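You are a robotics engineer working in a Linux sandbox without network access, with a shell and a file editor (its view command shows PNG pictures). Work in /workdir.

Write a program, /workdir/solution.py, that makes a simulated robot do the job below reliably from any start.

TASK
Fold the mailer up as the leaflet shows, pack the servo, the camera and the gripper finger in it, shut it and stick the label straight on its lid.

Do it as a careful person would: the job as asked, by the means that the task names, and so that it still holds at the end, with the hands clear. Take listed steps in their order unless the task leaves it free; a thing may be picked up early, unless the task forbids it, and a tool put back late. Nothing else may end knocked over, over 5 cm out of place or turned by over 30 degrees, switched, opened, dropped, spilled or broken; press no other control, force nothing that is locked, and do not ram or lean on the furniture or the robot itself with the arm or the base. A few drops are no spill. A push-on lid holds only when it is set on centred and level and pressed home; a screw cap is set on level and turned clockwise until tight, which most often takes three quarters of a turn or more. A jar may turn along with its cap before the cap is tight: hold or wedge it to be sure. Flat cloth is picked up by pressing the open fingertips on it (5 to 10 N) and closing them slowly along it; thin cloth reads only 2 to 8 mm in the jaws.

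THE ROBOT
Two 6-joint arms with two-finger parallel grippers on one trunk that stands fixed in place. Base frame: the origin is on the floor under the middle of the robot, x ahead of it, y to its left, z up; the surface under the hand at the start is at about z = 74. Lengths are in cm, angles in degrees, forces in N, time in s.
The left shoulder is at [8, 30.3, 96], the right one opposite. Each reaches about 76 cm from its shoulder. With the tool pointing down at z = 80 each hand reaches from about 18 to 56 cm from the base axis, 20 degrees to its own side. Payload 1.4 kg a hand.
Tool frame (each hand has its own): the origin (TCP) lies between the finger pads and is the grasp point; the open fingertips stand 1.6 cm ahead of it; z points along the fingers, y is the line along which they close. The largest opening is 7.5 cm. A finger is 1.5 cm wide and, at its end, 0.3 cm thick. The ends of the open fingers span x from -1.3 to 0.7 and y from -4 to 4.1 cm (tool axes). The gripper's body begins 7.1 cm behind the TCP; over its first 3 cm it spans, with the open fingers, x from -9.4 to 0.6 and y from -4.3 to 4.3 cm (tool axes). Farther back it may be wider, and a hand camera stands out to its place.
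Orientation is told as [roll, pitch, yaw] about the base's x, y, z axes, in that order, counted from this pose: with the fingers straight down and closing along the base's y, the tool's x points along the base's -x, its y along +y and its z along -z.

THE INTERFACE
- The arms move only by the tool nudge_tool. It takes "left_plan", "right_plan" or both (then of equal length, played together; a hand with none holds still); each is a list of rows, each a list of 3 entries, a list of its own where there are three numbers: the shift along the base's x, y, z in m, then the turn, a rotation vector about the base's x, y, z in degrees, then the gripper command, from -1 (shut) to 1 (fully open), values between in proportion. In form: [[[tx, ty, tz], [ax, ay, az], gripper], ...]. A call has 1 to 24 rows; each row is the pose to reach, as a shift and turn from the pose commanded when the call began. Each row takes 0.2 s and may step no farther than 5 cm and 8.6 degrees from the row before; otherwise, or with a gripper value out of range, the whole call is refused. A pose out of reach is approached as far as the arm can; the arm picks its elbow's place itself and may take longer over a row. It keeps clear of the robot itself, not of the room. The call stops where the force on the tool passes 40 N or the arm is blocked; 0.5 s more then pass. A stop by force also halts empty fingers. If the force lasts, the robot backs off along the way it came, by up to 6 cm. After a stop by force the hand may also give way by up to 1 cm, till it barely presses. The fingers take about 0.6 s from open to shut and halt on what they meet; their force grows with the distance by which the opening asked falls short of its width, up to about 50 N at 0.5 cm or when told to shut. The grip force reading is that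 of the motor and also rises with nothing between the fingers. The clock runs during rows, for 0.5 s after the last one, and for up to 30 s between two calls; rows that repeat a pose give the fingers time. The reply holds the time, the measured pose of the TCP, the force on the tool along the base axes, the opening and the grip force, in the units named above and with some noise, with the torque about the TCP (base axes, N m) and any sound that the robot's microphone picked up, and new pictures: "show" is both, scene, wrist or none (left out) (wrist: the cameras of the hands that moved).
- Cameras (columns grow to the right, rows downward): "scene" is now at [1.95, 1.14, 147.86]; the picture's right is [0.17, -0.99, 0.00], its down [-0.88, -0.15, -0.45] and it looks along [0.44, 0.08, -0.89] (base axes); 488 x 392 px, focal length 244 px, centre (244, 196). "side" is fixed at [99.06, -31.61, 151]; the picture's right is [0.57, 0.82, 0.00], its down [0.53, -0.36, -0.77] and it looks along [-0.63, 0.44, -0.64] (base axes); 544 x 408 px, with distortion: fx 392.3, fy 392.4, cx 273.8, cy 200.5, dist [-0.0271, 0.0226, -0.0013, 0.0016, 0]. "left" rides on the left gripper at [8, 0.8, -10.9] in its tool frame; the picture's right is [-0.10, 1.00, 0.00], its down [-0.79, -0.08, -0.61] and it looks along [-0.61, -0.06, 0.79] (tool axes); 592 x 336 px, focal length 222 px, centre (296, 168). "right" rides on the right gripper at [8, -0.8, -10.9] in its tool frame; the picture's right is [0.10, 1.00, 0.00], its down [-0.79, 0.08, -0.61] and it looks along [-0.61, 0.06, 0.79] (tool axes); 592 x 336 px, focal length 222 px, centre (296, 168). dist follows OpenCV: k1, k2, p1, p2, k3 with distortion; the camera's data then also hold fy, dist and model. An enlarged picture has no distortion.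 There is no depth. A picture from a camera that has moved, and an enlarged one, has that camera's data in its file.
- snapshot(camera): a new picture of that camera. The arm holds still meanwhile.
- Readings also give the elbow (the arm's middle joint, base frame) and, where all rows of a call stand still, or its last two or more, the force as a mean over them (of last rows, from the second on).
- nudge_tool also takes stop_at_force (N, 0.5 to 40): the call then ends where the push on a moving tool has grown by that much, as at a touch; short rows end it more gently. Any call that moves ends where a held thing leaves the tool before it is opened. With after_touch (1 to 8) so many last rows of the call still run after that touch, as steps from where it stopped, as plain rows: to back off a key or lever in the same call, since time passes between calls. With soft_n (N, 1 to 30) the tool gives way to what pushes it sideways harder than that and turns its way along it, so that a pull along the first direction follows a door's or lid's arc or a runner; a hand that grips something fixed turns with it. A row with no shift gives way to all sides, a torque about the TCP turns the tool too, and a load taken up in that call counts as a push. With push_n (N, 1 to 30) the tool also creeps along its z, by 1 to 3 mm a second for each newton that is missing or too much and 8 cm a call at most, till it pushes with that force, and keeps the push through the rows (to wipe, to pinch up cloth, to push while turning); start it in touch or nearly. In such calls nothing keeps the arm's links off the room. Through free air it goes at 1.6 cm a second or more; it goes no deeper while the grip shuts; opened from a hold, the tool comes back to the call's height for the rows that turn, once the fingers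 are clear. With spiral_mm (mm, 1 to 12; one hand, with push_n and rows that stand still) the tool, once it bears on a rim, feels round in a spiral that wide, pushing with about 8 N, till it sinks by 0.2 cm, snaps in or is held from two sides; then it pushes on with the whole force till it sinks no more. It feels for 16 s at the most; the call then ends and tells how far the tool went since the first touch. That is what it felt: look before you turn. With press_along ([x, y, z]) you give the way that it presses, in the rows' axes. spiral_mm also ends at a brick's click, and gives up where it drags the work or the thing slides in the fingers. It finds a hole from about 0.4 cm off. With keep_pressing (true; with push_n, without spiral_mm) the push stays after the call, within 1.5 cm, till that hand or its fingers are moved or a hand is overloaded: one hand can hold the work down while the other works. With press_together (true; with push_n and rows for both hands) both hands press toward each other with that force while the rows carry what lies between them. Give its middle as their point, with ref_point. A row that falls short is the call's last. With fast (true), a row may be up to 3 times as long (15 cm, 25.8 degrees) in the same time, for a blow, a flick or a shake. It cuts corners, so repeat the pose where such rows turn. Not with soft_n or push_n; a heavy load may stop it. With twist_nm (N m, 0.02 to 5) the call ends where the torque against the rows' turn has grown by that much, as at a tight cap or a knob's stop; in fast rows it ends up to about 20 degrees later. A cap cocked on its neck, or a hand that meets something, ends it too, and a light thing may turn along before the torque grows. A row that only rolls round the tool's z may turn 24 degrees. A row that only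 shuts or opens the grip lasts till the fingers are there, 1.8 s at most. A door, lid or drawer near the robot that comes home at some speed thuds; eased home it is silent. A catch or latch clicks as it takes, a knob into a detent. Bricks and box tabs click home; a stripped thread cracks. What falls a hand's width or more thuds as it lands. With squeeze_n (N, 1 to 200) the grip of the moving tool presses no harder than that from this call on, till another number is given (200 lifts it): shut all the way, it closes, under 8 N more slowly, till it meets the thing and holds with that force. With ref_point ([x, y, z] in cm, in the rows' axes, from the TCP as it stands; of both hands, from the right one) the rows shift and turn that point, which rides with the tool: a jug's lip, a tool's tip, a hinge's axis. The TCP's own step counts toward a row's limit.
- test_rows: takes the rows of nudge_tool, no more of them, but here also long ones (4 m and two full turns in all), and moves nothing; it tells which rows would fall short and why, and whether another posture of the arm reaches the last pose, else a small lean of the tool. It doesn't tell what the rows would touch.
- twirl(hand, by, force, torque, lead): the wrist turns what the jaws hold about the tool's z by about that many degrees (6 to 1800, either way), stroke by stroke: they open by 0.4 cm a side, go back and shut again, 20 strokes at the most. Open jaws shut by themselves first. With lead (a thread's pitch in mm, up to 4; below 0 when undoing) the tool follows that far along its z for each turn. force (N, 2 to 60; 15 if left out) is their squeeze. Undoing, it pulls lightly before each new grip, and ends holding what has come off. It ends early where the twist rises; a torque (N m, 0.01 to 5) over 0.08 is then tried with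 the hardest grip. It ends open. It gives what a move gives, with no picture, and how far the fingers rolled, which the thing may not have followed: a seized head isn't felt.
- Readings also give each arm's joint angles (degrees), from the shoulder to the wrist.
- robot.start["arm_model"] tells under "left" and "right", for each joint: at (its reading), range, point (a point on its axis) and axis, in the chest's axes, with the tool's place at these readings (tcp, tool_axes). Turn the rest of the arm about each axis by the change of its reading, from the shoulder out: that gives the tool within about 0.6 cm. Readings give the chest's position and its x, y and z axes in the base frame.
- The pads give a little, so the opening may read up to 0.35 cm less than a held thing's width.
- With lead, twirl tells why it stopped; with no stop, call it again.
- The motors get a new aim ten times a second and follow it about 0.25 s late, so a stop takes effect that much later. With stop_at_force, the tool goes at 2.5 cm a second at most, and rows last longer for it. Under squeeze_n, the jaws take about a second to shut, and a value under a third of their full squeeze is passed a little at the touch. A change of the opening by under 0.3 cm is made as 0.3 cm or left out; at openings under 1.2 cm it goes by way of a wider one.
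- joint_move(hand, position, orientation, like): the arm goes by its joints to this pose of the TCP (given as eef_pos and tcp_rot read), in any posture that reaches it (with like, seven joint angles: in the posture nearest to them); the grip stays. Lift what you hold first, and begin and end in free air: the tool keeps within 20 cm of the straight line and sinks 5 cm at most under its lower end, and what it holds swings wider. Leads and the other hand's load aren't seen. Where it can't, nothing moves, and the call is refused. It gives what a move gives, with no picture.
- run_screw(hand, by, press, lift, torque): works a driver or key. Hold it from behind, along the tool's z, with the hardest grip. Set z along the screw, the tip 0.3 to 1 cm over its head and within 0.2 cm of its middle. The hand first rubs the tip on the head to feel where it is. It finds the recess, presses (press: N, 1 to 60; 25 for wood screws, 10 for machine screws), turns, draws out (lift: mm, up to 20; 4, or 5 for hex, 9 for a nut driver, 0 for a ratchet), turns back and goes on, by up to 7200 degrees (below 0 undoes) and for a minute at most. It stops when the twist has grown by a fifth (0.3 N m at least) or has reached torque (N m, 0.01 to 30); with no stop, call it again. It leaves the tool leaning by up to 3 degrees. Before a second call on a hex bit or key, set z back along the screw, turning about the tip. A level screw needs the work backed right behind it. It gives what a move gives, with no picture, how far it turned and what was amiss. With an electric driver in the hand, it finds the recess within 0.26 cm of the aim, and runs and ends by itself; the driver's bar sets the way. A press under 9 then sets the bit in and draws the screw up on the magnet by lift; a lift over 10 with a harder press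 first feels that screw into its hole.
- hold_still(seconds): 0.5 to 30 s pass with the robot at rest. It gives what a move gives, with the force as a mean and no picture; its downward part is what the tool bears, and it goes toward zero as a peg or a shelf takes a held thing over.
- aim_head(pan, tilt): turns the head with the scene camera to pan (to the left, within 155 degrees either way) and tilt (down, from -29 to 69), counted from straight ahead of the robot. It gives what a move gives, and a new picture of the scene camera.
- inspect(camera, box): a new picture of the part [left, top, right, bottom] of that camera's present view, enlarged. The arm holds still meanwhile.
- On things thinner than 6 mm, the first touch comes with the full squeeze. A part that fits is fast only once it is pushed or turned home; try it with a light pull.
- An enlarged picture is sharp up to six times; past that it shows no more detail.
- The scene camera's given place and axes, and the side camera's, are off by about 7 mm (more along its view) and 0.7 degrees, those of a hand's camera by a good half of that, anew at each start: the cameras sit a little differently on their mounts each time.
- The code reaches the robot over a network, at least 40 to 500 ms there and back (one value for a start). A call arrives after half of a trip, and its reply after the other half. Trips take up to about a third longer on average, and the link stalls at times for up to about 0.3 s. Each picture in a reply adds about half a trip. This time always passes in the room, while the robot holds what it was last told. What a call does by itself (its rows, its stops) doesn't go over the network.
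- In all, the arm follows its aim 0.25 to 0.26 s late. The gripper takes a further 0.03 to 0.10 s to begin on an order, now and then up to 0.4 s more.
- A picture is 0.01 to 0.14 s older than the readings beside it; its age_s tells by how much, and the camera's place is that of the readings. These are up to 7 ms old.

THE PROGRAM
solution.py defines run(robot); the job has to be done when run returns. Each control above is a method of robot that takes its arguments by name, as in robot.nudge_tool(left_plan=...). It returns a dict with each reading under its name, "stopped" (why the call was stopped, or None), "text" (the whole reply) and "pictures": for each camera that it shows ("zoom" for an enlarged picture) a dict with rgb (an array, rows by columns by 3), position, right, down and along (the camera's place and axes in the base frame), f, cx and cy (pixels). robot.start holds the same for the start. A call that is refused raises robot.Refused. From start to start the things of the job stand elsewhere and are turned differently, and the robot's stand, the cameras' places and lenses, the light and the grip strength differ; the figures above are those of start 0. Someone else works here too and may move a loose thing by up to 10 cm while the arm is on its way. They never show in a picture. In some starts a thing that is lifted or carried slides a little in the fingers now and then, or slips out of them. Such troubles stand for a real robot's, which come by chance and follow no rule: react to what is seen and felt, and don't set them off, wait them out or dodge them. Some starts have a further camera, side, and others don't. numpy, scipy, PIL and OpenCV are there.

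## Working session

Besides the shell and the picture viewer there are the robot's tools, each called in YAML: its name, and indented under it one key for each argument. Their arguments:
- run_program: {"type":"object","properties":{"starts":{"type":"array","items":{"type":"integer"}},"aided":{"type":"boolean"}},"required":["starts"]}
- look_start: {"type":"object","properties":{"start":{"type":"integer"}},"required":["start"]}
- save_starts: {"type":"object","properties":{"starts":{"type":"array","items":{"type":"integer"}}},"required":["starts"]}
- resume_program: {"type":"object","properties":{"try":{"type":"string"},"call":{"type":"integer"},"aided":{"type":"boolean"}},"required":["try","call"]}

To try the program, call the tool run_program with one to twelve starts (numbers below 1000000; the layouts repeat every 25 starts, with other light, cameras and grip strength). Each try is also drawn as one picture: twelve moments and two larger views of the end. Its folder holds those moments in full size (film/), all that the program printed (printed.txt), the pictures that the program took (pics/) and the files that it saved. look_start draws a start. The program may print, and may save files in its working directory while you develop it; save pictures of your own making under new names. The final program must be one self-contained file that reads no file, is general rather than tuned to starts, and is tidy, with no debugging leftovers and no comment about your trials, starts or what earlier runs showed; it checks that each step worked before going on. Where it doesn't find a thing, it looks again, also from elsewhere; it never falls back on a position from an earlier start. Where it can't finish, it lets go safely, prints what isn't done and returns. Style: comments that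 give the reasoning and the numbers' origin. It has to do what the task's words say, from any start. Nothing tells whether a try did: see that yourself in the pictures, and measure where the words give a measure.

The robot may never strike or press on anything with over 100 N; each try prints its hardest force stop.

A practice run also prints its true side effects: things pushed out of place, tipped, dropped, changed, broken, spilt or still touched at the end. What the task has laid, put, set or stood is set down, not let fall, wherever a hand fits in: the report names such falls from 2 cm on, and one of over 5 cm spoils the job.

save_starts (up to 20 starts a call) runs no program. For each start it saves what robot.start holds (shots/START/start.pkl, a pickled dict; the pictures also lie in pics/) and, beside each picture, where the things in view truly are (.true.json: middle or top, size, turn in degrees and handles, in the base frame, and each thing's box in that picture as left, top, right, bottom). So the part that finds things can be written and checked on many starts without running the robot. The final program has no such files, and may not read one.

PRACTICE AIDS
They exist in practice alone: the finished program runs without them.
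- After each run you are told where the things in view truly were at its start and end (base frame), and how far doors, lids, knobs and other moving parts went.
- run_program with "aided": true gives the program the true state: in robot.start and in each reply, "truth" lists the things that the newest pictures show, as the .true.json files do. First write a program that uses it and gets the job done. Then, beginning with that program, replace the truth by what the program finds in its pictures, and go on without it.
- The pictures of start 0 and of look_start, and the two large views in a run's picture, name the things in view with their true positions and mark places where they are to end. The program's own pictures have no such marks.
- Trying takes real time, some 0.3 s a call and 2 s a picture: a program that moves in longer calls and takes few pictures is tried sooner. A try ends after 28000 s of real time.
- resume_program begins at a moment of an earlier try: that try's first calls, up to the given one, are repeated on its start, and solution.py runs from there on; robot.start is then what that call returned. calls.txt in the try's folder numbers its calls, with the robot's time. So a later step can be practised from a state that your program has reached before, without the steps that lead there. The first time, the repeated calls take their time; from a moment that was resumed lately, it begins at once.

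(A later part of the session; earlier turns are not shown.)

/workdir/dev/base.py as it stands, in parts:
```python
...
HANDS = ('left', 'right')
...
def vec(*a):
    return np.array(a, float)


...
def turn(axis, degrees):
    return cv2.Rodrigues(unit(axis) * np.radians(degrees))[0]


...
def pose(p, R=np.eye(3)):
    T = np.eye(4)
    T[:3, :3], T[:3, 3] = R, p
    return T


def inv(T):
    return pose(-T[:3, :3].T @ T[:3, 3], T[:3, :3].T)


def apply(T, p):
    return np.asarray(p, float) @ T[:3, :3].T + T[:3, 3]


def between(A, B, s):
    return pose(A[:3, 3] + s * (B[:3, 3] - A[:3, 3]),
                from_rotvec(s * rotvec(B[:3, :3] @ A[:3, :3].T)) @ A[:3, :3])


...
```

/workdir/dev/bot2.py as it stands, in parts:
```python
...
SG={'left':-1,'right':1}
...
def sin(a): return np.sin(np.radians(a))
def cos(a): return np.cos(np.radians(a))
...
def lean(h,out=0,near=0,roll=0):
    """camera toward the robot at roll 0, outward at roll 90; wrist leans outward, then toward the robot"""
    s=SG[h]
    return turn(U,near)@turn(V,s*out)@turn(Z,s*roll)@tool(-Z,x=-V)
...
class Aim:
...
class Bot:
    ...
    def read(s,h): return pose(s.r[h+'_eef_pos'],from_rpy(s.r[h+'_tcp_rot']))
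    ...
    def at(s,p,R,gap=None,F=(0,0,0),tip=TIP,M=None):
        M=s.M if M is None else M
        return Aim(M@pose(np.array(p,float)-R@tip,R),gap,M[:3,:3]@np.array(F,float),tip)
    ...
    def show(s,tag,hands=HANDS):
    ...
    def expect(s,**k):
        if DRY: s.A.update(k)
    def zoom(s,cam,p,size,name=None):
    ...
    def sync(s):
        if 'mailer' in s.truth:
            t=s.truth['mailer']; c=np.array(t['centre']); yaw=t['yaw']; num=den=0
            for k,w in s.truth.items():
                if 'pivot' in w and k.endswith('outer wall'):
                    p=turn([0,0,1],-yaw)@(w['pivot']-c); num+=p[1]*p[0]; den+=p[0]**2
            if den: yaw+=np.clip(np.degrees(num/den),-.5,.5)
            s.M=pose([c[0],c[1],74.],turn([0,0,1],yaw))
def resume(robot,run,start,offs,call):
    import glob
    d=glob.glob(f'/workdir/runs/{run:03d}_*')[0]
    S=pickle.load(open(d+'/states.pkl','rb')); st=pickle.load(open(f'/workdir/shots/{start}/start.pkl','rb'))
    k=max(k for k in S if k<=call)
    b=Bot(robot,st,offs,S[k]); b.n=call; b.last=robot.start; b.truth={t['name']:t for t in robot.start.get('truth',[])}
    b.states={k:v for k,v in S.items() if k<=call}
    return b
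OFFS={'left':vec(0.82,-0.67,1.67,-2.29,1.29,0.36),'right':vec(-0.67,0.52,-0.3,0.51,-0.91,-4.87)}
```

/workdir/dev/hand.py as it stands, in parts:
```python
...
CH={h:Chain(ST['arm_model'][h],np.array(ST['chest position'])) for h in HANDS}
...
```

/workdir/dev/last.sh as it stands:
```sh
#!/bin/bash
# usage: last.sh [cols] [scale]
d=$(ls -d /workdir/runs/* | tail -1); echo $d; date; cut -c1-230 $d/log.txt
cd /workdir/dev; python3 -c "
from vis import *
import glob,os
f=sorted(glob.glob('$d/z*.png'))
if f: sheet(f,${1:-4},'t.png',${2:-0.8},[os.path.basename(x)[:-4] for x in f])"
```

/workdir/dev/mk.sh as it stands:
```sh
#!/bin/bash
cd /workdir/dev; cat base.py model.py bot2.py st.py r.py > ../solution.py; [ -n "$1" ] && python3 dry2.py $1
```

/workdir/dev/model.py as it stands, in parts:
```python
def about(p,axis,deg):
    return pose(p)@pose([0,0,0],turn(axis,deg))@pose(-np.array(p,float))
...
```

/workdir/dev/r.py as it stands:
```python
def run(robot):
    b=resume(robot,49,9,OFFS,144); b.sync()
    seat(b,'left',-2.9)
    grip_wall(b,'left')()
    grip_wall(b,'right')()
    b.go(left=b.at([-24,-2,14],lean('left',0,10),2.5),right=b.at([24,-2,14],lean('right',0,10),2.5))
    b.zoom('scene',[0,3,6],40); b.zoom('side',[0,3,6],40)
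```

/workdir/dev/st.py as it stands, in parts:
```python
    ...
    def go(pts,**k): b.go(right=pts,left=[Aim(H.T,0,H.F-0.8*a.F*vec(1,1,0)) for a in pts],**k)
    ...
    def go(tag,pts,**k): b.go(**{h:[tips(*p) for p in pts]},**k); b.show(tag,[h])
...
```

```bash
cd /workdir/dev && ./last.sh 2 1.4
```

```text
/workdir/runs/050_start9
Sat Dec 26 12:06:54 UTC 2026
   # 145 ['stopped in row 5 (left hand): the held thing left the tool; the commanded pose is now the measured one']
146 palm  l[-9.3 -3.5  7.5] e[ 0.2 -0.6  0.2] F[ -3. -10.  20.] g1.64 B=90.2 Lfe=90 Lbe=90 Lo=90.3 Lt=46.2 Li=123.9 Rfe=89.6 Ro=90 Rt=89.9 Ri=90.5 M=[39.1, -0.2, 74.1],-89.0,0
147 close  l[-9.6 -3.5  7.4] e[-0.1 -0.6  0.1] F[-5. -6. 19.] g0.84 Lfe=90 Lbe=90 Lo=90.4 Lt=59.3 Li=120.3 Rfe=89.6 Ro=90 Rt=89.9 Ri=90.5 M=[39.1, -0.2, 74.1],-89.0,0
148 press22  l[-9.8 -3.7  6.9] e[-0.3 -0.8 -0.2] F[-2. -8. 29.] g0.92 Lfe=89.6 Lbe=89.6 Lo=90 Lt=71.6 Li=108.5 Rfe=89.6 Ro=90 Rt=89.9 Ri=90.5 M=[39.1, -0.2, 74.1],-89.0,0
   # 149 ['heard: click, click']
149 press30  l[-10.   -3.9   6.6] e[-0.5 -1.  -0.5] F[-1. -8. 34.] g0.93 Lfe=89.6 Lbe=89.6 Lo=90 Lt=80.3 Li=100 Rfe=89.6 Ro=90 Rt=89.9 Ri=90.5 M=[39.1, -0.2, 74.1],-89.0,0
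150 loose  l[-9.8 -3.9  6.4] e[-0.3 -1.  -0.7] F[ 1. -4. 32.] g1.53 B=90.2 Lfe=89.5 Lbe=89.6 Lo=89.6 Lt=91.6 Li=88.7 Rfe=89.6 Ro=90 Rt=89.9 Ri=90.5 M=[39.1, -0.2, 74.1],-89.0,0
151 open  l[-9.  -3.2  7.3] e[ 0.5 -0.3 -0.2] F[ 2.  0. -1.] g2.53 B=90.2 Lfe=89.5 Lbe=89.5 Lo=89.6 Lt=91.5 Li=87.9 Rfe=89.7 Ro=90.1 Rt=89.9 Ri=90.5 M=[39.1, -0.2, 74.1],-89.0,0
154 grip  l[-9.7 -1.3  4.2] e[-0.2 -0.3 -0.3] F[-1. -1. 11.] g0.87 F=89 Lfe=89.7 Lbe=89.7 Lo=90.1 Lt=91.7 Li=88.7 Rfe=89.7 Ro=90.1 Rt=89.9 Ri=90.5 M=[39.1, -0.2, 74.1],-89.0,0
157 free  l[-9.5 -4.3 10.8] e[ 0.  -0.3 -0.2] F[-1. -1. -1.] g2.97 F=89 Lfe=89.5 Lo=89.6 Lt=90.5 Li=88.9 Rfe=89.7 Ro=90.1 Rt=89.9 Ri=90.5 Rw=-1.3 M=[39.2, -0.2, 74.1],-89.0,0
160 grip  r[ 9.8 -1.8  3.4] e[ 0.3 -0.8 -1.1] F[-1.  3.  8.] g0.86 F=89.2 Lfe=89.5 Lo=89.6 Lt=90.5 Li=88.9 Rfe=89.6 Ro=90 Rt=87.9 Ri=92.6 M=[38.9, -0.4, 74.2],-89.0,0
163 free  r[ 9.4 -4.3 11. ] e[-0.1 -0.3 -0. ] F[-0. -1. -2.] g2.96 Lfe=89.5 Lo=89.6 Lt=90.5 Li=88.9 Rfe=89.6 Ro=89.6 Rt=86.7 Ri=92.7 Rw=-1.3 M=[39.0, -0.4, 74.1],-89.0,0
165 pic 1 None Lfe=89.5 Lo=89.6 Lt=90.5 Rfe=89.6 Ro=89.6 Rt=86.7 Ri=92.7 Rw=-1.3 M=[39.0, -0.4, 74.1],-89.0,0
166 pic 2 None Lfe=89.5 Lo=89.6 Lt=90.5 Rfe=89.6 Rbe=89.5 Ro=89.6 Rt=86.7 Ri=92.7 Rw=-1.3 M=[39.0, -0.4, 74.1],-89.0,0
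```

View /workdir/dev/t.png

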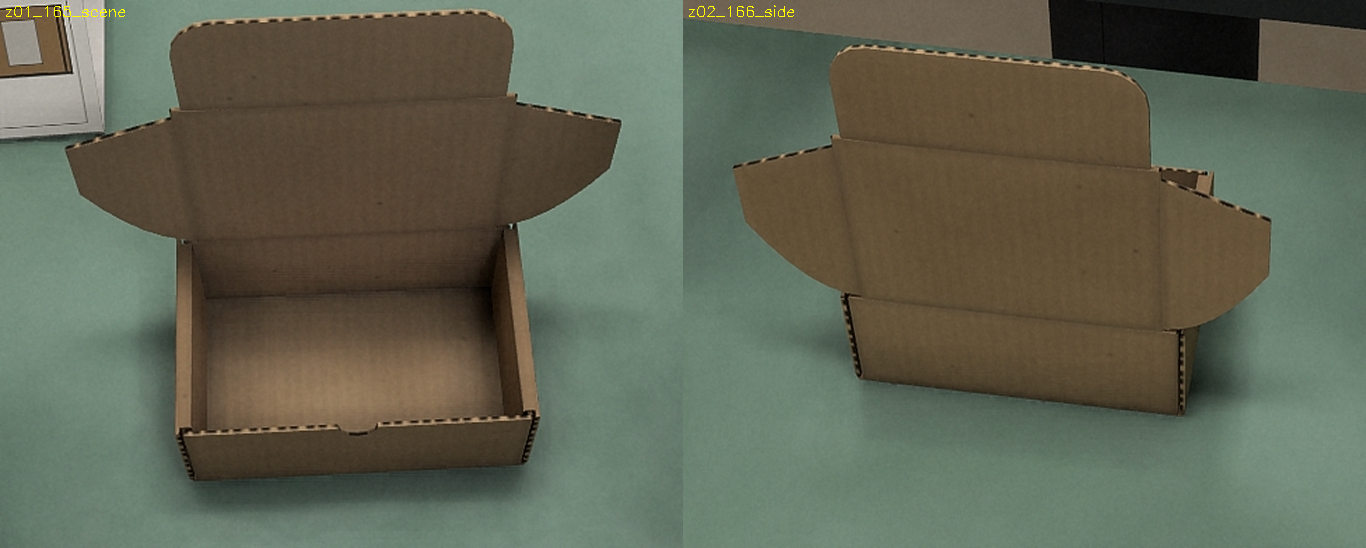

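```bash
cd /workdir/dev && cat dry2.py && cat hand.py | head -60 && cat clear.py
```

```text
# dry run of a resumed experiment: the fake robot starts from the saved command
import sys,re,pickle,glob
src=open('/workdir/dev/dry.py').read().rsplit('R=Fake',1)[0]; exec(src)
m=re.search(r'resume\(robot,(\d+),(\d+),\w+,(\d+)\)',open('/workdir/dev/r.py').read())
R=Fake(int(m[2]) if m else int(sys.argv[1]))
if m:
    S=pickle.load(open(glob.glob(f'/workdir/runs/{int(m[1]):03d}_*')[0]+'/states.pkl','rb')); k=max(k for k in S if k<=int(m[3]))
    for h in HANDS:
        T0=R.T[h]
        for t in np.linspace(0,1,20): R.q[h]=R.ch[h].solve(between(T0,S[k][0][h],t),R.q[h])[0]
        R.T[h]=S[k][0][h]
    R.nudge_tool(left_plan=[[[0,0,0],[0,0,0],S[k][1]['left'][1]/3.75-1]],right_plan=[[[0,0,0],[0,0,0],S[k][1]['right'][1]/3.75-1]]); R.start=dict(R.r); R.__dict__['n']=k
runpy.run_path('/workdir/solution.py')['run'](R); print('dry ok',R.r['t'])
from base import *
import pickle
from scipy.spatial import cKDTree
ST=pickle.load(open('/workdir/shots/9/start.pkl','rb'))
CH={h:Chain(ST['arm_model'][h],np.array(ST['chest position'])) for h in HANDS}
def boxpts(lo,hi,s=0.7):
    g=np.stack(np.meshgrid(*[np.linspace(a,b,max(2,int((b-a)/s)+1)) for a,b in zip(lo,hi)],indexing='ij'),-1).reshape(-1,3)
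    return g[((np.abs(g-lo)<1e-6)|(np.abs(g-hi)<1e-6)).any(1)]
def cyl(a,b,r,s=1.0):
    a=np.array(a,float);b=np.array(b,float);d=unit(b-a);x=unit(np.cross(d,[0.3,0.5,0.8]));y=np.cross(d,x)
    t=np.linspace(0,2*np.pi,int(6.3*r/s),endpoint=False)
    ring=np.outer(np.cos(t),x)+np.outer(np.sin(t),y)
    return np.vstack([a+l*d+r*ring for l in np.linspace(0,np.linalg.norm(b-a),int(np.linalg.norm(b-a)/s)+2)]+[e+k*r*ring for e in (a,b) for k in (0,.35,.7)])
def finger(sg,gap):
    P=[]
    for z in np.arange(1.6,-7.1,-0.4):
        x0=np.interp(-z,[-1.6,-1.2,3.4,4.5,7.1],[-0.4,-1.0,-5,-9.4,-9.4]); th=np.interp(-z,[-1.6,7.1],[0.3,1.8])
        for x in np.linspace(x0,0.65,max(3,int((0.65-x0)/0.5))): P+=[(x,sg*gap/2,z),(x,sg*(gap/2+th),z)]
    return np.array(P)
def parts(h,gap=0):
    s=1 if h=='left' else -1
    return dict(fa=finger(1,gap),fb=finger(-1,gap),body=boxpts(vec(-9.4,-4.3,-10.1),vec(0.6,4.3,-7.1)),motor=cyl([-4.4,0,-10],[-4.4,0,-19],3.2),
                cam=boxpts(vec(6.3,s*0.8-2.1,-14.5),vec(10.3,s*0.8+2.1,-10.5)),stalk=cyl([0,0,-11],[7,0,-13],1))
def arm(h,q,gap=0):
    T,p,a=CH[h].forward(q); o={k:apply(T,v) for k,v in parts(h,gap).items()}
    o['fore']=cyl(p[2],p[3],3.8,1.5); o['upper']=cyl(p[1],p[2],4,1.5); o['w4']=cyl(p[3]-3.5*a[3],p[3]+3.5*a[3],3.3); o['w5']=cyl(p[4]-3*a[4],p[4]+6*a[4],3.5)
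    return o
def dist(A,B):
    best=(99,)
    for kb,b in B.items():
        t=cKDTree(b)
        for ka,a in A.items():
            d=t.query(a)[0].min()
            if d<best[0]: best=(round(d,1),ka,kb)
    return best
exec(open('/workdir/dev/base.py').read()); exec(open('/workdir/dev/model.py').read())
import hand
from scipy.spatial import cKDTree
def cloud(A):
    o={}
    for k,T in frames(A).items():
        poly=PANELS[k][3]; lo,hi=poly.min(0),poly.max(0)
        g=np.stack(np.meshgrid(np.linspace(lo[0],hi[0],int((hi[0]-lo[0])/0.3)+2),np.linspace(lo[1],hi[1],int((hi[1]-lo[1])/0.3)+2)),-1).reshape(-1,2)
        c=poly.astype(np.float32)
        g=np.array([p for p in g if cv2.pointPolygonTest(c,tuple(map(float,p)),True)>-0.02])
        o[k]=apply(T,np.c_[g,np.full(len(g),0.14)])
    return o
def report(h,T,M,A,gap=0,q=None,lim=1.5,skip=()):
    """T: tool pose in the base frame"""
    q0=hand.CH[h].at.copy() if q is None else q
    T0=hand.CH[h].forward(q0)[0]; q=q0
    for t in np.linspace(0.1,1,10): q,e=hand.CH[h].solve(between(T0,T,t),q)
    parts=hand.arm(h,q,gap); o=[]
    if e>0.1: o.append(f'UNREACH {e:.1f}')
    C=cloud(A)
    for kp,p in parts.items():
        pm=apply(inv(M),p)
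        if kp in ('fa','fb'): pm=pm[np.linalg.norm(p-apply(T,[0,0,1.6]),axis=1)>2.0+gap/2]
        for kc,c in C.items():
            if kc in skip: continue
            d=cKDTree(c).query(pm)[0].min()
            if d<lim: o.append(f'{kp}-{kc} {d:.1f}')
        if pm[:,2].min()<lim: o.append(f'{kp}-table {pm[:,2].min():.1f}')
        db=np.hypot(np.maximum(p[:,0]-15,0),np.maximum(p[:,2]-89.5,0)).min()
        if db<1 and kp not in('upper','fore'): o.append(f'{kp}-beam {db:.1f}')
    return q,parts,o
```

```bash
cd /workdir/dev && cat >> st.py <<'E'
def lid_frame(b,phi): return b.M@about([0,6.15,6.95],U,phi)
def wings(b,top=100):
    def pin(h,w,gap,back=0,F=0):
        s=SG[h]; R=turn(Z,-s*w)@lean(h,45,0,90)
        return b.at(vec(s*(8.72+3.9*cos(w)),6.15-3.9*sin(w),14.8)-back*R[:,2],R,gap,[0,0,-F],vec(0,0,0))
    def both(pts,**k): b.go(**{h:[pin(h,*p) for p in pts] for h in HANDS},**k)
    both([(0,3.5,7),(0,3.5)]); b.show('astride')
    both([(0,0)],hold=2); b.show('pinch')
    for w in (35,70,top):
        both([(x,0,0,1.5) for x in np.linspace(w-30,w,4)],step=1.5); b.expect(Lw=w,Rw=w); b.show(f'wing{w}')
    both([(x,0,0,0) for x in np.linspace(top,55,5)[1:]],step=1.5); b.expect(Lw=52,Rw=52); b.show('back')
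    both([(55,3)],hold=1); both([(55,3,7)]); b.show('free')
def flap(b,h='right',top=85):
    def pin(t,gap,back=0,F=0,phi=0):
        R=lean(h,25,t,90)
        return b.at(vec(SG[h]*3,6.15-4.2*sin(t),18.89+4.2*cos(t))-back*R[:,2],R,gap,[0,0,-F],vec(0,0,0),M=lid_frame(b,phi))
    b.go(**{h:[b.at([SG[h]*16,-4,26],lean(h,30,10,60),3.5),pin(0,3.5,6),pin(0,3.5)]}); b.show('astride',[h])
    b.go(**{h:pin(0,0)},hold=2); b.show('pinch',[h])
    for t in (30,60,top):
        b.go(**{h:[pin(x,0,0,4,-x*0.08) for x in np.linspace(t-25,t,4)]},step=1.5); b.expect(tuck=t); b.show(f'flap{t}',[h])
    b.go(**{h:[pin(x,0,0,1) for x in np.linspace(top,45,5)[1:]]},step=1.5); b.expect(tuck=45); b.show('back',[h])
    b.go(**{h:pin(45,3)},hold=1); b.go(**{h:pin(45,3,6)}); b.show('free',[h])
def lower_lid(b,end=58):
    def P(h,w,phi,N=0,F=(0,0),off=0.5,d=2.8):
        s=SG[h]; L=lid_frame(b,phi); n=vec(-s*sin(w),-cos(w),0)
        p=apply(inv(b.M)@L,vec(s*(8.72+d*cos(w)),6.15-d*sin(w),15.6)-off*n)
        return b.at(p,lean(h,50,10,0),0,N*turn(U,phi)@n+vec(0,-F[0],-F[1]))
    def both(pts,**k): b.go(**{h:[P(h,*p) for p in pts] for h in HANDS},**k)
    b.go(**{h:[b.at([SG[h]*17,0,24],lean(h,45,10),0),b.at([SG[h]*17,4,17],lean(h,50,10),0)] for h in HANDS}); b.show('beside')
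    both([(52,0,0,(0,0),1.2)],step=1.5); b.show('near')
    both([(65,0,2),(80,0,4),(96,0,6)],step=1); b.expect(Lw=96,Rw=96); b.show('in')
    for k in ((4,8,12),(16,20,25),(30,35,40),(46,52,end)):
        both([(96,phi,6,(np.interp(phi,[0,14,40],[0,0.8,0.5]),np.interp(phi,[0,14,40],[1,2.5,2.2]))) for phi in k],step=1); b.expect(lid=k[-1],Lw=90,Rw=90); b.show(f'lid{k[-1]}')
    both([(90,end,0,(0,0),2.5)],step=1.5); b.show('off')
E
cat > r.py <<'E'
def run(robot):
    b=resume(robot,50,9,OFFS,166); b.sync()
    b.expect(F=90,B=90,Lo=90,Ro=90,Lt=90,Rt=90,Li=90,Ri=90)
    b.go(**{h:b.at([SG[h]*21,2,21],lean(h,35,0,70),3.5) for h in HANDS})
    wings(b)
    b.go(left=b.at([-19,-3,22],lean('left',40,10,20),0))
    b.zoom('scene',[0,3,10],45)
    flap(b)
    b.zoom('scene',[0,3,10],45)
    lower_lid(b)
    b.zoom('scene',[0,3,6],40); b.zoom('side',[0,3,6],40)
E
./mk.sh; CLEAR=1 python3 dry2.py 9
```

```text
astride l [] [ 13.  27.  97.  42.  47. -70.]
astride r [] [ 12.  30.  92.  47.  46. -75.]
pinch l ['fa-Lw 0.2', 'fb-Lw 0.2'] [ 13.  27.  97.  42.  47. -70.]
pinch r ['fa-Rw 0.3', 'fb-Rw 0.3'] [ 12.  30.  92.  47.  46. -75.]
wing35 l ['fa-Lw 0.2', 'fb-Lw 0.2'] [ 20.  10. 123.   7.  67. -25.]
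wing35 r ['fa-Rw 0.2', 'fb-Rw 0.2'] [ 18.  12. 121.   9.  64. -29.]
wing70 l ['fa-Lw 0.1', 'fb-Lw 0.1'] [ 33.   7. 128.   1. 100.  10.]
wing70 r ['fa-Rw 0.1', 'fb-Rw 0.1'] [ 31.   8. 128.   0.  97.   7.]
NEAR 172 (0.2, 'w5', 'w5')
wing100 l ['fa-Lw 0.0', 'fb-Lw 0.0'] [ 42.  16. 114.  19. 125.  44.]
wing100 r ['fa-Rw 0.0', 'fb-Rw 0.0'] [ 41.  15. 116.  16. 122.  39.]
   HANDS (0.2, 'w5', 'w5')
back l ['fa-Lw 0.3', 'fb-Lw 0.3'] [ 27.   7. 129.  -0.  85.  -5.]
back r ['fa-Rw 0.3', 'fb-Rw 0.3'] [ 25.   8. 128.   0.  82.  -8.]
free l [] [ 26.  -9. 132.  13.  84.  -6.]
free r [] [ 23.  -8. 131.  13.  81.  -9.]Traceback (most recent call last):
  File "/workdir/dev/dry2.py", line 13, in <module>
    runpy.run_path('/workdir/solution.py')['run'](R); print('dry ok',R.r['t'])
    ~~~~~~~~~~~~~~~~~~~~~~~~~~~~~~~~~~~~~~~~~~~~~^^^
  File "/workdir/solution.py", line 457, in run
    flap(b)
    ~~~~^^^
  File "/workdir/solution.py", line 432, in flap
    b.go(**{h:[b.at([SG[h]*16,-4,26],lean(h,30,10,60),3.5),pin(0,3.5,6),pin(0,3.5)]}); b.show('astride',[h])
    ~~~~^^^^^^^^^^^^^^^^^^^^^^^^^^^^^^^^^^^^^^^^^^^^^^^^^^^^^^^^^^^^^^^^^^^^^^^^^^^^^
  File "/workdir/solution.py", line 192, in go
    C,q[h],play[h]=s.command(h,mid.T,mid.F,mid.tip,q[h],play[h])
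                   ~~~~~~~~~^^^^^^^^^^^^^^^^^^^^^^^^^^^^^^^^^^^^
  File "/workdir/solution.py", line 172, in command
    if e>0.1: raise RuntimeError(f'unreachable {h} {apply(inv(s.M)@T,TIP)} {q} {e:.2f}')
              ^^^^^^^^^^^^^^^^^^^^^^^^^^^^^^^^^^^^^^^^^^^^^^^^^^^^^^^^^^^^^^^^^^^^^^^^^^
RuntimeError: unreachable right [ 4.86  6.15 27.08] [ 28.6   47.68  24.76  88.    67.91 -60.48] 3.72
```

```bash
cd /workdir/dev && python3 - <<'E'
s=open('st.py').read()
s=s.replace("def wings(b,top=100):","def wings(b,top=92):")
old=s[s.index("    b.go(**{h:[b.at([SG[h]*16,-4,26]"):s.index("        b.go(**{h:[pin(x,0,0,4,-x*0.08)")]
new='''    a=pin(0,5); R=lean(h,25,22,90); a=b.at(apply(inv(b.M),a.T[:3,3]),R,5,tip=vec(0,0,0))
    b.go(**{h:[b.at([SG[h]*16,-4,25],lean(h,30,25,70),5),Aim(pose(-5*a.T[:3,2])@a.T,5),a]}); b.show('astride',[h])
    b.go(**{h:pin(22,0,phi=5)},hold=2); b.show('pinch',[h])
    for t in (45,65,top):
'''
s=s.replace(old,new).replace("np.linspace(t-25,t,4)","np.linspace(t-18,t,4)")
open('st.py','w').write(s)
E
./mk.sh; CLEAR=1 python3 dry2.py 9 2>&1 | tail -32
```

```text
wing70 r ['fa-Rw 0.1', 'fb-Rw 0.1'] [ 31.   8. 128.   0.  97.   7.]
NEAR 172 (2.7, 'w5', 'w5')
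wing92 l ['fa-Lw 0.0', 'fb-Lw 0.0'] [ 40.  13. 120.  12. 119.  34.]
wing92 r ['fa-Rw 0.0', 'fb-Rw 0.0'] [ 39.  12. 121.   9. 117.  30.]
back l ['fa-Lw 0.3', 'fb-Lw 0.3'] [ 27.   7. 129.  -0.  85.  -5.]
back r ['fa-Rw 0.3', 'fb-Rw 0.3'] [ 25.   8. 128.   0.  82.  -8.]
free l [] [ 26.  -9. 132.  13.  84.  -6.]
free r [] [ 23.  -8. 131.  13.  81.  -9.]
astride r [] [ 36.  21.  86.  41.  81. -58.]
pinch r [] [ 40.  13. 100.  31.  86. -56.]
flap45 r ['fa-tuck 0.1', 'fb-tuck 0.5'] [ 42.   8. 115.  10.  94. -61.]
flap65 r ['fa-tuck 0.0', 'fb-tuck 0.6'] [ 47.   8. 133. -23. 105. -68.]
flap85 r ['fa-tuck 0.1', 'fb-tuck 0.5'] [ 50.  21. 144. -63. 112. -81.]
back r ['fa-tuck 0.3', 'fb-tuck 0.2'] [ 44.   6. 120.   4.  97. -61.]
free r [] [ 46.  -6. 123.  13.  98. -60.]
beside l [] [-1. 26. 99. 45. 40.  0.]
beside r [] [-1. 30. 92. 51. 40. -4.]
near l [] [  7.  27. 101.  32.  42.  12.]
near r [] [ 7. 31. 96. 38. 41.  8.]
in l [] [ 11.  25. 105.  27.  43.  18.]
in r [] [ 10.  28. 101.  32.  42.  13.]
lid12 l [] [ 11.  22. 111.  23.  44.  18.]
lid12 r [] [ 11.  25. 107.  28.  42.  14.]
lid25 l [] [ 12.  21. 117.  18.  44.  19.]
lid25 r [] [ 11.  23. 113.  23.  43.  14.]
lid40 l [] [ 12.  20. 123.  12.  44.  20.]
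lid40 r [] [ 11.  23. 119.  18.  43.  15.]
lid58 l [] [ 13.  23. 127.   5.  44.  20.]
lid58 r [] [ 12.  25. 123.  11.  43.  15.]
off l [] [  9.  22. 127.   9.  43.  15.]
off r [] [  8.  25. 123.  15.  42.  10.]
dry ok 44.3
```

resume_program:
  try: "050_start9"
  call: 166
  aided: true

```text
start 9: the program ran to its end; ended at 336 s after 30 calls; force stops 0; side effects: none; picture: runs/051_start9/film.png
truly, at the start (base frame, cm): mailer middle [41.5, -2.2, 74.1], turned -100.0 degrees; servo middle [28.5, 40.4, 74.9], turned 28.0 degrees; mailer inside top [41.9, -2.3, 74.3], turned -100.0 degrees; camera middle [27.8, 25.1, 74.9], turned 112.0 degrees; gripper finger middle [45.3, 44.8, 74.9], turned 16.0 degrees; label middle [33.0, -38.2, 81.5], turned -105.0 degrees; mailer left front ear middle [34.4, 11.6, 74.1], turned to -0.0 degrees (shut 90.0, open 0.0); label feeder middle [37.1, -39.3, 77.7], turned -105.0 degrees; mailer left inner wall middle [45.2, 18.1, 74.1], turned to 0.0 degrees (shut 90.0, open 0.0); mailer left wall top middle [44.5, 14.5, 74.1], turned to 0.0 degrees (shut 90.0, open 0.0); mailer left outer wall middle [43.9, 10.8, 74.1], turned to 0.0 degrees (shut 90.0, open 0.0); mailer front wall middle [32.1, -0.5, 74.1], turned to 0.0 degrees (shut 90.0, open 0.0); mailer left back ear middle [53.0, 8.2, 74.1], turned to 0.0 degrees (shut 90.0, open 0.0); mailer right inner wall middle [37.8, -22.5, 74.1], turned to 0.0 degrees (shut 90.0, open 0.0); mailer right wall top middle [38.5, -18.9, 74.1], turned to 0.0 degrees (shut 90.0, open 0.0); mailer back wall middle [50.9, -3.9, 74.1], turned to -0.0 degrees (shut 90.0, open 0.0)
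truly, at the end (base frame, cm): mailer middle [29.6, -2.5, 74.1], turned -96.0 degrees; servo middle [28.5, 40.4, 74.9], turned 28.0 degrees; mailer inside top [30.0, -2.6, 74.3], turned -96.0 degrees; camera middle [27.8, 25.1, 74.9], turned 112.0 degrees; gripper finger middle [45.3, 44.8, 74.9], turned 16.0 degrees; label middle [33.0, -38.2, 81.5], turned -105.0 degrees; mailer right lid wing middle [32.0, -13.4, 86.8], turned to 44.4 degrees (shut 90.0, open 0.0); mailer left lid wing middle [34.3, 7.5, 86.8], turned to 45.6 degrees (shut 90.0, open 0.0); mailer left wall top middle [30.6, 6.9, 81.0], turned to 90.3 degrees (shut 90.0, open 0.0); mailer right wall top middle [28.5, -12.0, 81.0], turned to 86.5 degrees (shut 90.0, open 0.0); mailer left back ear middle [33.9, 6.6, 77.4], turned to 89.6 degrees (shut 90.0, open 0.0); mailer left outer wall middle [30.7, 7.3, 77.6], turned to 89.6 degrees (shut 90.0, open 0.0); mailer left inner wall middle [30.6, 6.6, 77.6], turned to 89.1 degrees (shut 90.0, open 0.0); mailer lid middle [34.9, -3.1, 86.9], turned to 5.1 degrees (shut 90.0, open 0.0); mailer right inner wall middle [28.6, -11.6, 77.6], turned to 92.8 degrees (shut 90.0, open 0.0); mailer right outer wall middle [28.5, -12.3, 77.6], turned to 89.6 degrees (shut 90.0, open 0.0)
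truly, parts that move: mailer left front ear turns from 90 (shut) to 0 (open) degrees: -0 at the start, -0 to 90.1 on the way, 89.5 at the end; mailer left inner wall turns from 90 (shut) to 0 (open) degrees: 0 at the start, 0 to 131.9 on the way, 89.1 at the end; mailer left wall top turns from 90 (shut) to 0 (open) degrees: 0 at the start, 0 to 91.7 on the way, 90.3 at the end; mailer left outer wall turns from 90 (shut) to 0 (open) degrees: 0 at the start, 0 to 90.4 on the way, 89.6 at the end; mailer front wall turns from 90 (shut) to 0 (open) degrees: 0 at the start, 0 to 89.5 on the way, 89.5 at the end; mailer left back ear turns from 90 (shut) to 0 (open) degrees: 0 at the start, 0 to 89.6 on the way, 89.6 at the end; mailer right inner wall turns from 90 (shut) to 0 (open) degrees: 0 at the start, 0 to 92.8 on the way, 92.8 at the end; mailer right wall top turns from 90 (shut) to 0 (open) degrees: 0 at the start, 0 to 89.9 on the way, 86.5 at the end
```

```bash
cd /workdir/dev && ./last.sh 2 1.1
```

```text
/workdir/runs/051_start9
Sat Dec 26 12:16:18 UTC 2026
168 astride  l[-12.8   5.9  14.6] e[-0.2 -0.3 -0.2] F[-1.  1.  0.] g3.46 r[12.6  6.  14.5] e[ 0.  -0.2 -0.3] F[0. 0. 1.] g3.46 lid=-1 Lbe=89.5 Lo=89.6 Lt=90.5 Rbe=89.5 Ro=89.6 Rt=86.7 Ri=92.7 Rw=-1.3 M=[39.0, -0.4, 74.1],-89.0,0
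169 pinch  l[-12.7   5.8  14.6] e[-0.1 -0.3 -0.2] F[-1.  1.  1.] g0.21 r[12.6  6.  14.3] e[ 0.  -0.1 -0.5] F[ 0. -1. -0.] g0.21 Lbe=89.6 Lo=89.6 Lt=90.5 Rbe=89.6 Ro=89.6 Rt=86.7 Ri=92.7 Rw=0.7 M=[38.9, -0.4, 74.2],-89.0,0
170 wing35  l[-12.    3.6  14.4] e[-0.1 -0.3 -0.4] F[-0.  1.  1.] g0.21 r[12.1  3.8 14.5] e[ 0.2 -0.1 -0.3] F[-0.  4.  1.] g0.21 Lbe=89.6 Lo=89.6 Lt=90.5 Lw=34.7 Rbe=89.6 Ro=89.6 Rt=86.7 Ri=92.7 Rw=34.1 M=[38.9, -0.5, 74.2],-89.0,
171 wing70  l[-10.1   2.2  14.4] e[-0.1 -0.3 -0.4] F[-2. -2.  2.] g0.21 r[10.2  2.2 14.5] e[ 0.2 -0.3 -0.3] F[ 2. -1.  1.] g0.21 Lo=89.6 Lt=90.5 Li=88.9 Lw=70.6 Rbe=89.6 Ro=89.6 Rt=86.7 Ri=92.7 Rw=67.9 M=[38.8, -0.4, 74.2],-90.0,0
172 wing92  l[-8.6  2.2 14.5] e[ 0.  -0.1 -0.3] F[-1. -2.  3.] g0.21 r[ 8.7  2.2 14.5] e[ 0.1 -0.1 -0.3] F[1. 0. 1.] g0.21 Lo=89.6 Lt=90.5 Li=88.9 Lw=92.3 Rbe=89.6 Ro=89.6 Rt=86.7 Ri=92.7 Rw=90.6 M=[39.1, -0.4, 74.2],-90.0,0
173 back  l[-11.1   2.6  14.5] e[-0.1 -0.3 -0.3] F[ 0. -0.  0.] g0.21 r[11.3  2.7 14.6] e[ 0.3 -0.2 -0.2] F[ 0. -1. -1.] g0.21 lid=-0.5 Lbe=89.6 Lo=89.6 Lt=90.5 Lw=56.1 Rbe=89.6 Ro=89.6 Rt=86.7 Ri=92.7 Rw=54.2 M=[38.7, -0.5, 74.2]
175 free  l[-14.   -1.1  19.5] e[-0.2  0.  -0.2] F[1. 1. 1.] g3.01 r[13.7 -1.4 20. ] e[-0.1 -0.3  0.3] F[-1.  2.  0.] g3.01 Lo=89.6 Lt=90.5 Lw=45.6 Rfe=89.6 Ro=89.6 Rt=86.6 Ri=92.7 Rw=44.8 M=[38.7, -0.5, 74.1],-90.0,0
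177 pic 1 None F=89.4 Lt=90.5 Lw=45.6 Rfe=89.6 Ro=89.6 Rt=86.6 Ri=92.7 Rw=44.8 M=[38.7, -0.5, 74.1],-90.0,0
178 astride  r[ 3.2  5.8 22.7] e[ 0.2 -0.3 -0.4] F[ 1. -0.  1.] g5.00 B=90.2 Lt=90.5 Lw=45.6 Rfe=89.6 Ro=89.6 Rt=86.6 Ri=92.7 Rw=44.8 M=[38.7, -0.5, 74.1],-90.0,0
179 pinch  r[ 3.   2.9 22.5] e[-0.  -0.3 -0.1] F[-1.  1.  1.] g0.21 F=89.4 B=91.1 lid=11.8 tuck=9 Lt=90.3 Lw=45.3 Ro=89.6 Rt=86.6 Ri=92.8 Rw=44.6 M=[41.4, -0.4, 74.6],-89.0,4
180 flap45  r[ 3.1  3.  21.2] e[ 0.1 -1.1 -0.8] F[-1.  0.  5.] g0.21 F=89.4 B=91.1 lid=15.8 tuck=21.3 Lt=90.3 Lw=45.3 Ro=89.6 Rt=86.6 Ri=92.8 Rw=44.6 M=[41.3, -0.4, 74.1],-88.0,0
181 flap65  r[ 2.9  3.2 20.3] e[-0.1 -0.4 -0.7] F[ 1. -2.  5.] g0.21 F=89.4 B=91.1 lid=16 tuck=41.2 Lt=90.3 Lw=45.3 Ro=89.6 Rt=86.6 Ri=92.8 Rw=44.6 M=[42.5, -0.2, 74.1],-88.0,0
182 flap85  r[ 2.8  3.1 19.1] e[-0.2 -0.3 -0.5] F[-0. -1.  5.] g0.21 F=89.5 B=91.1 lid=15.8 tuck=61.2 Lw=45.3 Rfe=89.6 Ro=89.6 Rt=86.6 Ri=92.8 Rw=44.6 M=[42.9, -0.1, 74.1],-88.0,0
183 back  r[ 3.1  2.8 21.4] e[ 0.1 -0.3 -0.5] F[ 2. -2.  0.] g0.21 F=89.5 B=91.1 lid=8.7 tuck=34.3 Lt=90.3 Lw=45.3 Ro=89.6 Rt=86.6 Ri=92.8 Rw=44.4 M=[40.0, -0.4, 74.2],-88.0,0
185 free  r[ 5.7 -0.7 25.5] e[ 0.2 -0.  -0.3] F[-0.  0. -1.] g3.01 F=89.5 lid=5.1 tuck=29 Lt=90.3 Lw=45.3 Rfe=89.6 Ro=89.6 Rt=86.6 Ri=92.8 Rw=44.4 M=[40.0, -0.5, 74.1],-88.0,0
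186 pic 2 None F=89.5 lid=5.1 tuck=29 Lt=90.3 Lw=45.3 Rfe=89.6 Ro=89.6 Rt=86.6 Ri=92.8 Rw=44.4 M=[40.0, -0.5, 74.1],-88.0,0
187 beside  l[-17.2   3.8  16.5] e[-0.2 -0.2 -0.5] F[1. 0. 1.] g0.00 r[17.1  3.7 16.4] e[ 0.1 -0.3 -0.6] F[ 0. -1. -0.] g0.00 Lfe=89.5 Lo=89.6 Lt=90.3 Li=89.1 Lw=45.3 Rfe=89.6 Ro=89.6 Rt=86.6 Ri=92.8 Rw=44.4 M=[40.0, -0.5, 74.1],-
188 near  l[-11.4   4.5  15.3] e[-0.1 -0.2 -0.3] F[-1.  1.  1.] g0.00 r[11.5  4.5 15.4] e[ 0.1 -0.2 -0.2] F[ 1. -2.  1.] g0.00 lid=5.1 tuck=28.9 Lo=89.6 Lt=90.3 Li=89.1 Lw=45.3 Ro=89.6 Rt=86.6 Ri=92.8 Rw=44.9 M=[40.0, -0.4, 74.1],
189 in  l[-7.4  2.9 16.1] e[ 1.5 -0.4  0.5] F[-0.  4. -1.] g0.00 r[ 7.4  2.7 16.1] e[-1.5 -0.6  0.5] F[ 1.  3. -0.] g0.00 lid=4.6 tuck=28.8 Lo=89.6 Lt=90.3 Li=89.1 Lw=45.6 Ro=89.6 Rt=86.5 Ri=92.8 Rw=44.8 M=[35.7, -1.3, 74.1],-92.0
190 lid12  l[-7.8  0.8 14.7] e[ 1.1 -0.8 -0.1] F[-0.  0.  0.] g0.00 r[ 7.6  0.8 14.9] e[-1.3 -0.8  0.1] F[-0.  3. -0.] g0.00 lid=6.2 tuck=28.6 Lo=89.6 Lt=90.3 Li=89.1 Lw=45.6 Ro=89.6 Rt=86.5 Ri=92.8 Rw=44.7 M=[34.2, -1.6, 74.1],-9
191 lid25  l[-7.9 -0.9 13.6] e[ 1.  -0.8  0. ] F[-0.  3. -0.] g0.00 r[ 7.7 -0.9 13.7] e[-1.2 -0.8  0.1] F[-0.  0.  0.] g0.00 lid=6 tuck=28.5 Lo=89.6 Lt=90.3 Li=89.1 Lw=45.6 Ro=89.6 Rt=86.5 Ri=92.8 Rw=44.6 M=[32.6, -2.0, 74.1],-93.
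192 lid40  l[-7.9 -2.3 11.8] e[ 1.  -0.7  0.1] F[-0.  2. -0.] g0.00 r[ 7.8 -2.3 12. ] e[-1.1 -0.7  0.2] F[1. 0. 1.] g0.00 B=91.1 lid=5.8 tuck=28.3 Lo=89.6 Lt=90.3 Li=89.1 Lw=46.5 Rt=86.5 Ri=92.8 Rw=44.5 M=[31.1, -2.2, 74.1],-95.0,
193 lid58  l[-7.9 -3.4  9.2] e[ 1.  -0.7  0.1] F[-1.  0.  0.] g0.00 r[ 7.8 -3.4  9.4] e[-1.1 -0.7  0.3] F[1. 0. 1.] g0.00 B=91.1 lid=5.4 Lo=89.6 Lt=90.3 Li=89.1 Lw=46.6 Ro=89.6 Rt=86.5 Ri=92.8 Rw=44.4 M=[29.8, -2.5, 74.1],-95.0,0
194 off  l[-11.4  -3.2   8.7] e[-0.2 -0.6 -0.5] F[ 0.  0. -1.] g0.00 r[11.2 -2.9  9.1] e[-0.  -0.2 -0.1] F[-1. -1.  1.] g0.00 B=91.1 lid=5.1 Lo=89.6 Lt=90.3 Li=89.1 Lw=45.6 Ro=89.6 Rt=86.5 Ri=92.8 Rw=44.4 M=[29.6, -2.5, 74.1],-96.
195 pic 3 None B=91.1 lid=5.1 Lo=89.6 Lt=90.3 Li=89.1 Lw=45.6 Ro=89.6 Rt=86.5 Ri=92.8 Rw=44.4 M=[29.6, -2.5, 74.1],-96.0,0
196 pic 4 None lid=5.1 Lbe=89.6 Lo=89.6 Lt=90.3 Li=89.1 Lw=45.6 Ro=89.6 Rt=86.5 Ri=92.8 Rw=44.4 M=[29.6, -2.5, 74.1],-96.0,0
```

View /workdir/dev/t.png

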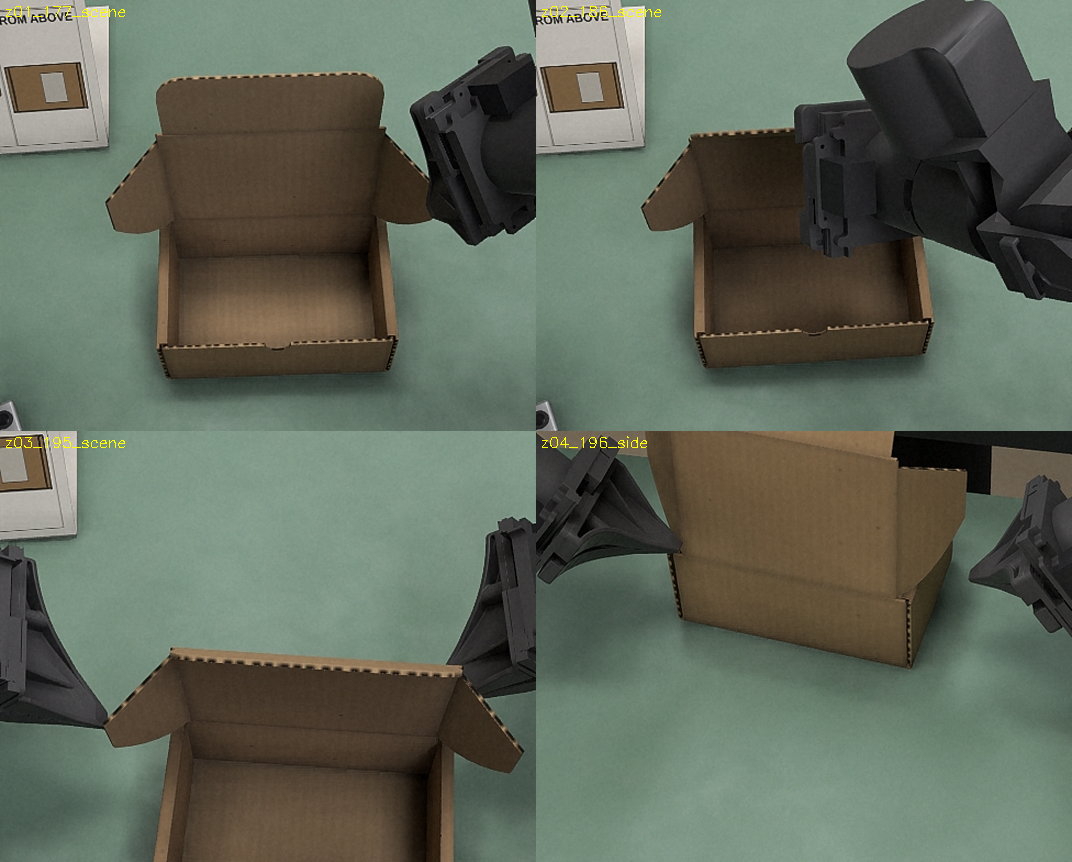

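```bash
cd /workdir/dev && python3 - <<'E'
s=open('st.py').read()
s=s[:s.index("def wings(b,top=92):")]+'''def wings(b,goal,top=94,end=38,n=42):
    def pin(h,w,gap,back=0,F=0,phi=0):
        s=SG[h]; R=turn(Z,-s*w)@lean(h,n,0,90)
        a=b.at(vec(s*(8.72+4.4*cos(w)),6.15-4.4*sin(w),15.1)-back*R[:,2],R,gap,tip=vec(0,0,0),M=lid_frame(b,phi)); a.F=vec(0,0,-F); return a
    def both(pts,**k): b.go(**{h:[pin(h,*p) for p in pts] for h in HANDS},**k)
    both([(0,3.5,7),(0,3.5)]); b.show('astride')
    both([(0,0)],hold=2); b.show('pinch')
    M0=b.M
    for w in (35,70,top):
        b.M=between(M0,goal,w/top)
        both([(w,0,0,1)],step=1.5); b.expect(Lw=w,Rw=w); b.show(f'wing{w}')
    for k in ((5,10,15),(20,25),(30,),(34,end)):
        both([(top,0,0,2.5,phi) for phi in k],step=1.5); b.expect(lid=k[-1]); b.show(f'lid{k[-1]}')
    both([(91,0,0,0,end)]); both([(91,1.5,0,0,end)],hold=1); b.show('open'); both([(91,1.5,4,0,end)]); b.show('free')
'''
open('st.py','w').write(s)
E
cat > r.py <<'E'
def run(robot):
    b=resume(robot,51,9,OFFS,167); b.sync()
    b.expect(F=90,B=90,Lo=90,Ro=90,Lt=90,Rt=90,Li=90,Ri=90)
    wings(b,pose([44,0,74],turn(Z,-90)))
    b.go(**{h:b.at([SG[h]*19,-8,17],lean(h,20,50,20),2) for h in HANDS}); b.show('aside')
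    b.zoom('scene',[0,3,6],40); b.zoom('side',[0,3,6],40)
E
./mk.sh; CLEAR=1 python3 dry2.py 9 2>&1 | tail -32; python3 -c "
import hand; print(hand.CH['right'].range, hand.CH['left'].range)"
```

```text
astride l [] [ 14.  28.  94.  46.  50. -71.]
astride r [] [ 12.  29.  91.  49.  49. -75.]
pinch l ['fa-Lw 0.2', 'fb-Lw 0.2'] [ 14.  28.  94.  46.  50. -71.]
pinch r ['fa-Rw 0.3', 'fb-Rw 0.3'] [ 12.  29.  91.  49.  49. -75.]
wing35 l ['fa-Lw 0.2', 'fb-Lw 0.2'] [ 19.  15. 115.  14.  67. -28.]
wing35 r ['fa-Rw 0.2', 'fb-Rw 0.2'] [ 18.  15. 115.  15.  66. -30.]
wing70 l ['fa-Lw 0.1', 'fb-Lw 0.1'] [ 29.  14. 117.   7.  96.   7.]
wing70 r ['fa-Rw 0.1', 'fb-Rw 0.1'] [ 28.  14. 117.   7.  95.   6.]
NEAR 172 (2.7, 'w5', 'w5')
wing94 l ['fa-Lw 0.1', 'fb-Lw 0.1'] [ 35.  21. 106.  17. 115.  31.]
wing94 r ['fa-Rw 0.1', 'fb-Rw 0.1'] [ 35.  21. 106.  17. 115.  31.]
lid15 l ['fa-Lw 0.1', 'fb-tuck 0.6', 'fb-Lw 0.1'] [ 40.  16. 127. -11. 125.  28.]
lid15 r ['fa-tuck 0.6', 'fa-Rw 0.1', 'fb-Rw 0.1'] [ 40.  16. 127. -11. 125.  28.]
lid25 l ['fa-Lw 0.1', 'fb-tuck 0.6', 'fb-Lw 0.1'] [ 44.  19. 138. -35. 132.  24.]
lid25 r ['fa-tuck 0.6', 'fa-Rw 0.1', 'fb-Rw 0.1'] [ 44.  19. 138. -35. 132.  24.]
lid30 l ['fa-Lw 0.1', 'fb-tuck 0.6', 'fb-Lw 0.1'] [ 45.  22. 142. -48. 135.  21.]
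lid30 r ['fa-tuck 0.6', 'fa-Rw 0.1', 'fb-Rw 0.1'] [ 45.  22. 142. -48. 135.  21.]
lid38 l ['fa-Lw 0.1', 'fb-tuck 0.6', 'fb-Lw 0.1'] [ 48.  33. 146. -73. 139.  14.]
lid38 r ['fa-tuck 0.6', 'fa-Rw 0.1', 'fb-Rw 0.1'] [ 48.  33. 146. -73. 139.  14.]
open l ['fb-tuck 0.6', 'fb-Lw 0.5'] [ 47.  33. 147. -75. 137.  11.]
open r ['fa-tuck 0.6', 'fa-Rw 0.5'] [ 47.  33. 147. -75. 137.  11.]
free l [] [ 53.  28. 153. -75. 143.  14.]
free r [] [ 53.  28. 153. -75. 143.  14.]
aside l [] [ 18. -24. 152.   0.  84.  -9.]
aside r [] [ 18. -24. 152.   0.  84.  -9.]
dry ok 16.6
[[-148.  173.]
 [ -88.  118.]
 [   2.  175.]
 [ -88.   88.]
 [   2.  178.]
 [-118.  118.]] [[-148.  173.]
 [ -88.  118.]
 [   2.  175.]
 [ -88.   88.]
 [   2.  178.]
 [-118.  118.]]
```

resume_program:
  try: "051_start9"
  call: 167
  aided: true

```text
start 9: the program ran to its end; ended at 308 s after 15 calls; force stops 0; side effects: none; picture: runs/052_start9/film.png
truly, at the start (base frame, cm): mailer middle [41.5, -2.2, 74.1], turned -100.0 degrees; servo middle [28.5, 40.4, 74.9], turned 28.0 degrees; mailer inside top [41.9, -2.3, 74.3], turned -100.0 degrees; camera middle [27.8, 25.1, 74.9], turned 112.0 degrees; gripper finger middle [45.3, 44.8, 74.9], turned 16.0 degrees; label middle [33.0, -38.2, 81.5], turned -105.0 degrees; mailer left front ear middle [34.4, 11.6, 74.1], turned to -0.0 degrees (shut 90.0, open 0.0); label feeder middle [37.1, -39.3, 77.7], turned -105.0 degrees; mailer left inner wall middle [45.2, 18.1, 74.1], turned to 0.0 degrees (shut 90.0, open 0.0); mailer left wall top middle [44.5, 14.5, 74.1], turned to 0.0 degrees (shut 90.0, open 0.0); mailer left outer wall middle [43.9, 10.8, 74.1], turned to 0.0 degrees (shut 90.0, open 0.0); mailer front wall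 middle [32.1, -0.5, 74.1], turned to 0.0 degrees (shut 90.0, open 0.0); mailer left back ear middle [53.0, 8.2, 74.1], turned to 0.0 degrees (shut 90.0, open 0.0); mailer right inner wall middle [37.8, -22.5, 74.1], turned to 0.0 degrees (shut 90.0, open 0.0); mailer right wall top middle [38.5, -18.9, 74.1], turned to 0.0 degrees (shut 90.0, open 0.0); mailer back wall middle [50.9, -3.9, 74.1], turned to -0.0 degrees (shut 90.0, open 0.0)
truly, at the end (base frame, cm): mailer middle [38.8, -0.1, 74.1], turned -91.0 degrees; servo middle [28.5, 40.4, 74.9], turned 28.0 degrees; mailer inside top [39.2, -0.1, 74.3], turned -91.0 degrees; camera middle [27.8, 25.1, 74.9], turned 112.0 degrees; gripper finger middle [45.3, 44.8, 74.9], turned 16.0 degrees; label middle [33.0, -38.2, 81.5], turned -105.0 degrees; mailer right lid wing middle [41.3, -10.3, 86.3], turned to 52.0 degrees (shut 90.0, open 0.0); mailer left lid wing middle [41.4, 10.1, 86.3], turned to 53.2 degrees (shut 90.0, open 0.0); mailer right wall top middle [38.7, -9.6, 81.0], turned to 86.5 degrees (shut 90.0, open 0.0); mailer left wall top middle [38.9, 9.5, 81.0], turned to 90.3 degrees (shut 90.0, open 0.0); mailer right outer wall middle [38.7, -9.9, 77.6], turned to 89.6 degrees (shut 90.0, open 0.0); mailer right inner wall middle [38.7, -9.2, 77.6], turned to 92.8 degrees (shut 90.0, open 0.0); mailer left front ear middle [35.4, 9.5, 77.4], turned to 89.5 degrees (shut 90.0, open 0.0); mailer left outer wall middle [38.9, 9.8, 77.6], turned to 89.6 degrees (shut 90.0, open 0.0); mailer right back ear middle [42.0, -9.6, 77.4], turned to 89.6 degrees (shut 90.0, open 0.0); mailer left inner wall middle [38.9, 9.1, 77.6], turned to 89.1 degrees (shut 90.0, open 0.0)
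truly, parts that move: mailer left front ear turns from 90 (shut) to 0 (open) degrees: -0 at the start, -0 to 89.5 on the way, 89.5 at the end; mailer left inner wall turns from 90 (shut) to 0 (open) degrees: 0 at the start, 0 to 89.1 on the way, 89.1 at the end; mailer left wall top turns from 90 (shut) to 0 (open) degrees: 0 at the start, 0 to 90.5 on the way, 90.3 at the end; mailer left outer wall turns from 90 (shut) to 0 (open) degrees: 0 at the start, 0 to 89.6 on the way, 89.6 at the end; mailer front wall turns from 90 (shut) to 0 (open) degrees: 0 at the start, 0 to 0 on the way, 0 at the end; mailer left back ear turns from 90 (shut) to 0 (open) degrees: 0 at the start, 0 to 89.6 on the way, 89.5 at the end; mailer right inner wall turns from 90 (shut) to 0 (open) degrees: 0 at the start, 0 to 92.8 on the way, 92.8 at the end; mailer right wall top turns from 90 (shut) to 0 (open) degrees: 0 at the start, 0 to 86.7 on the way, 86.5 at the end
```

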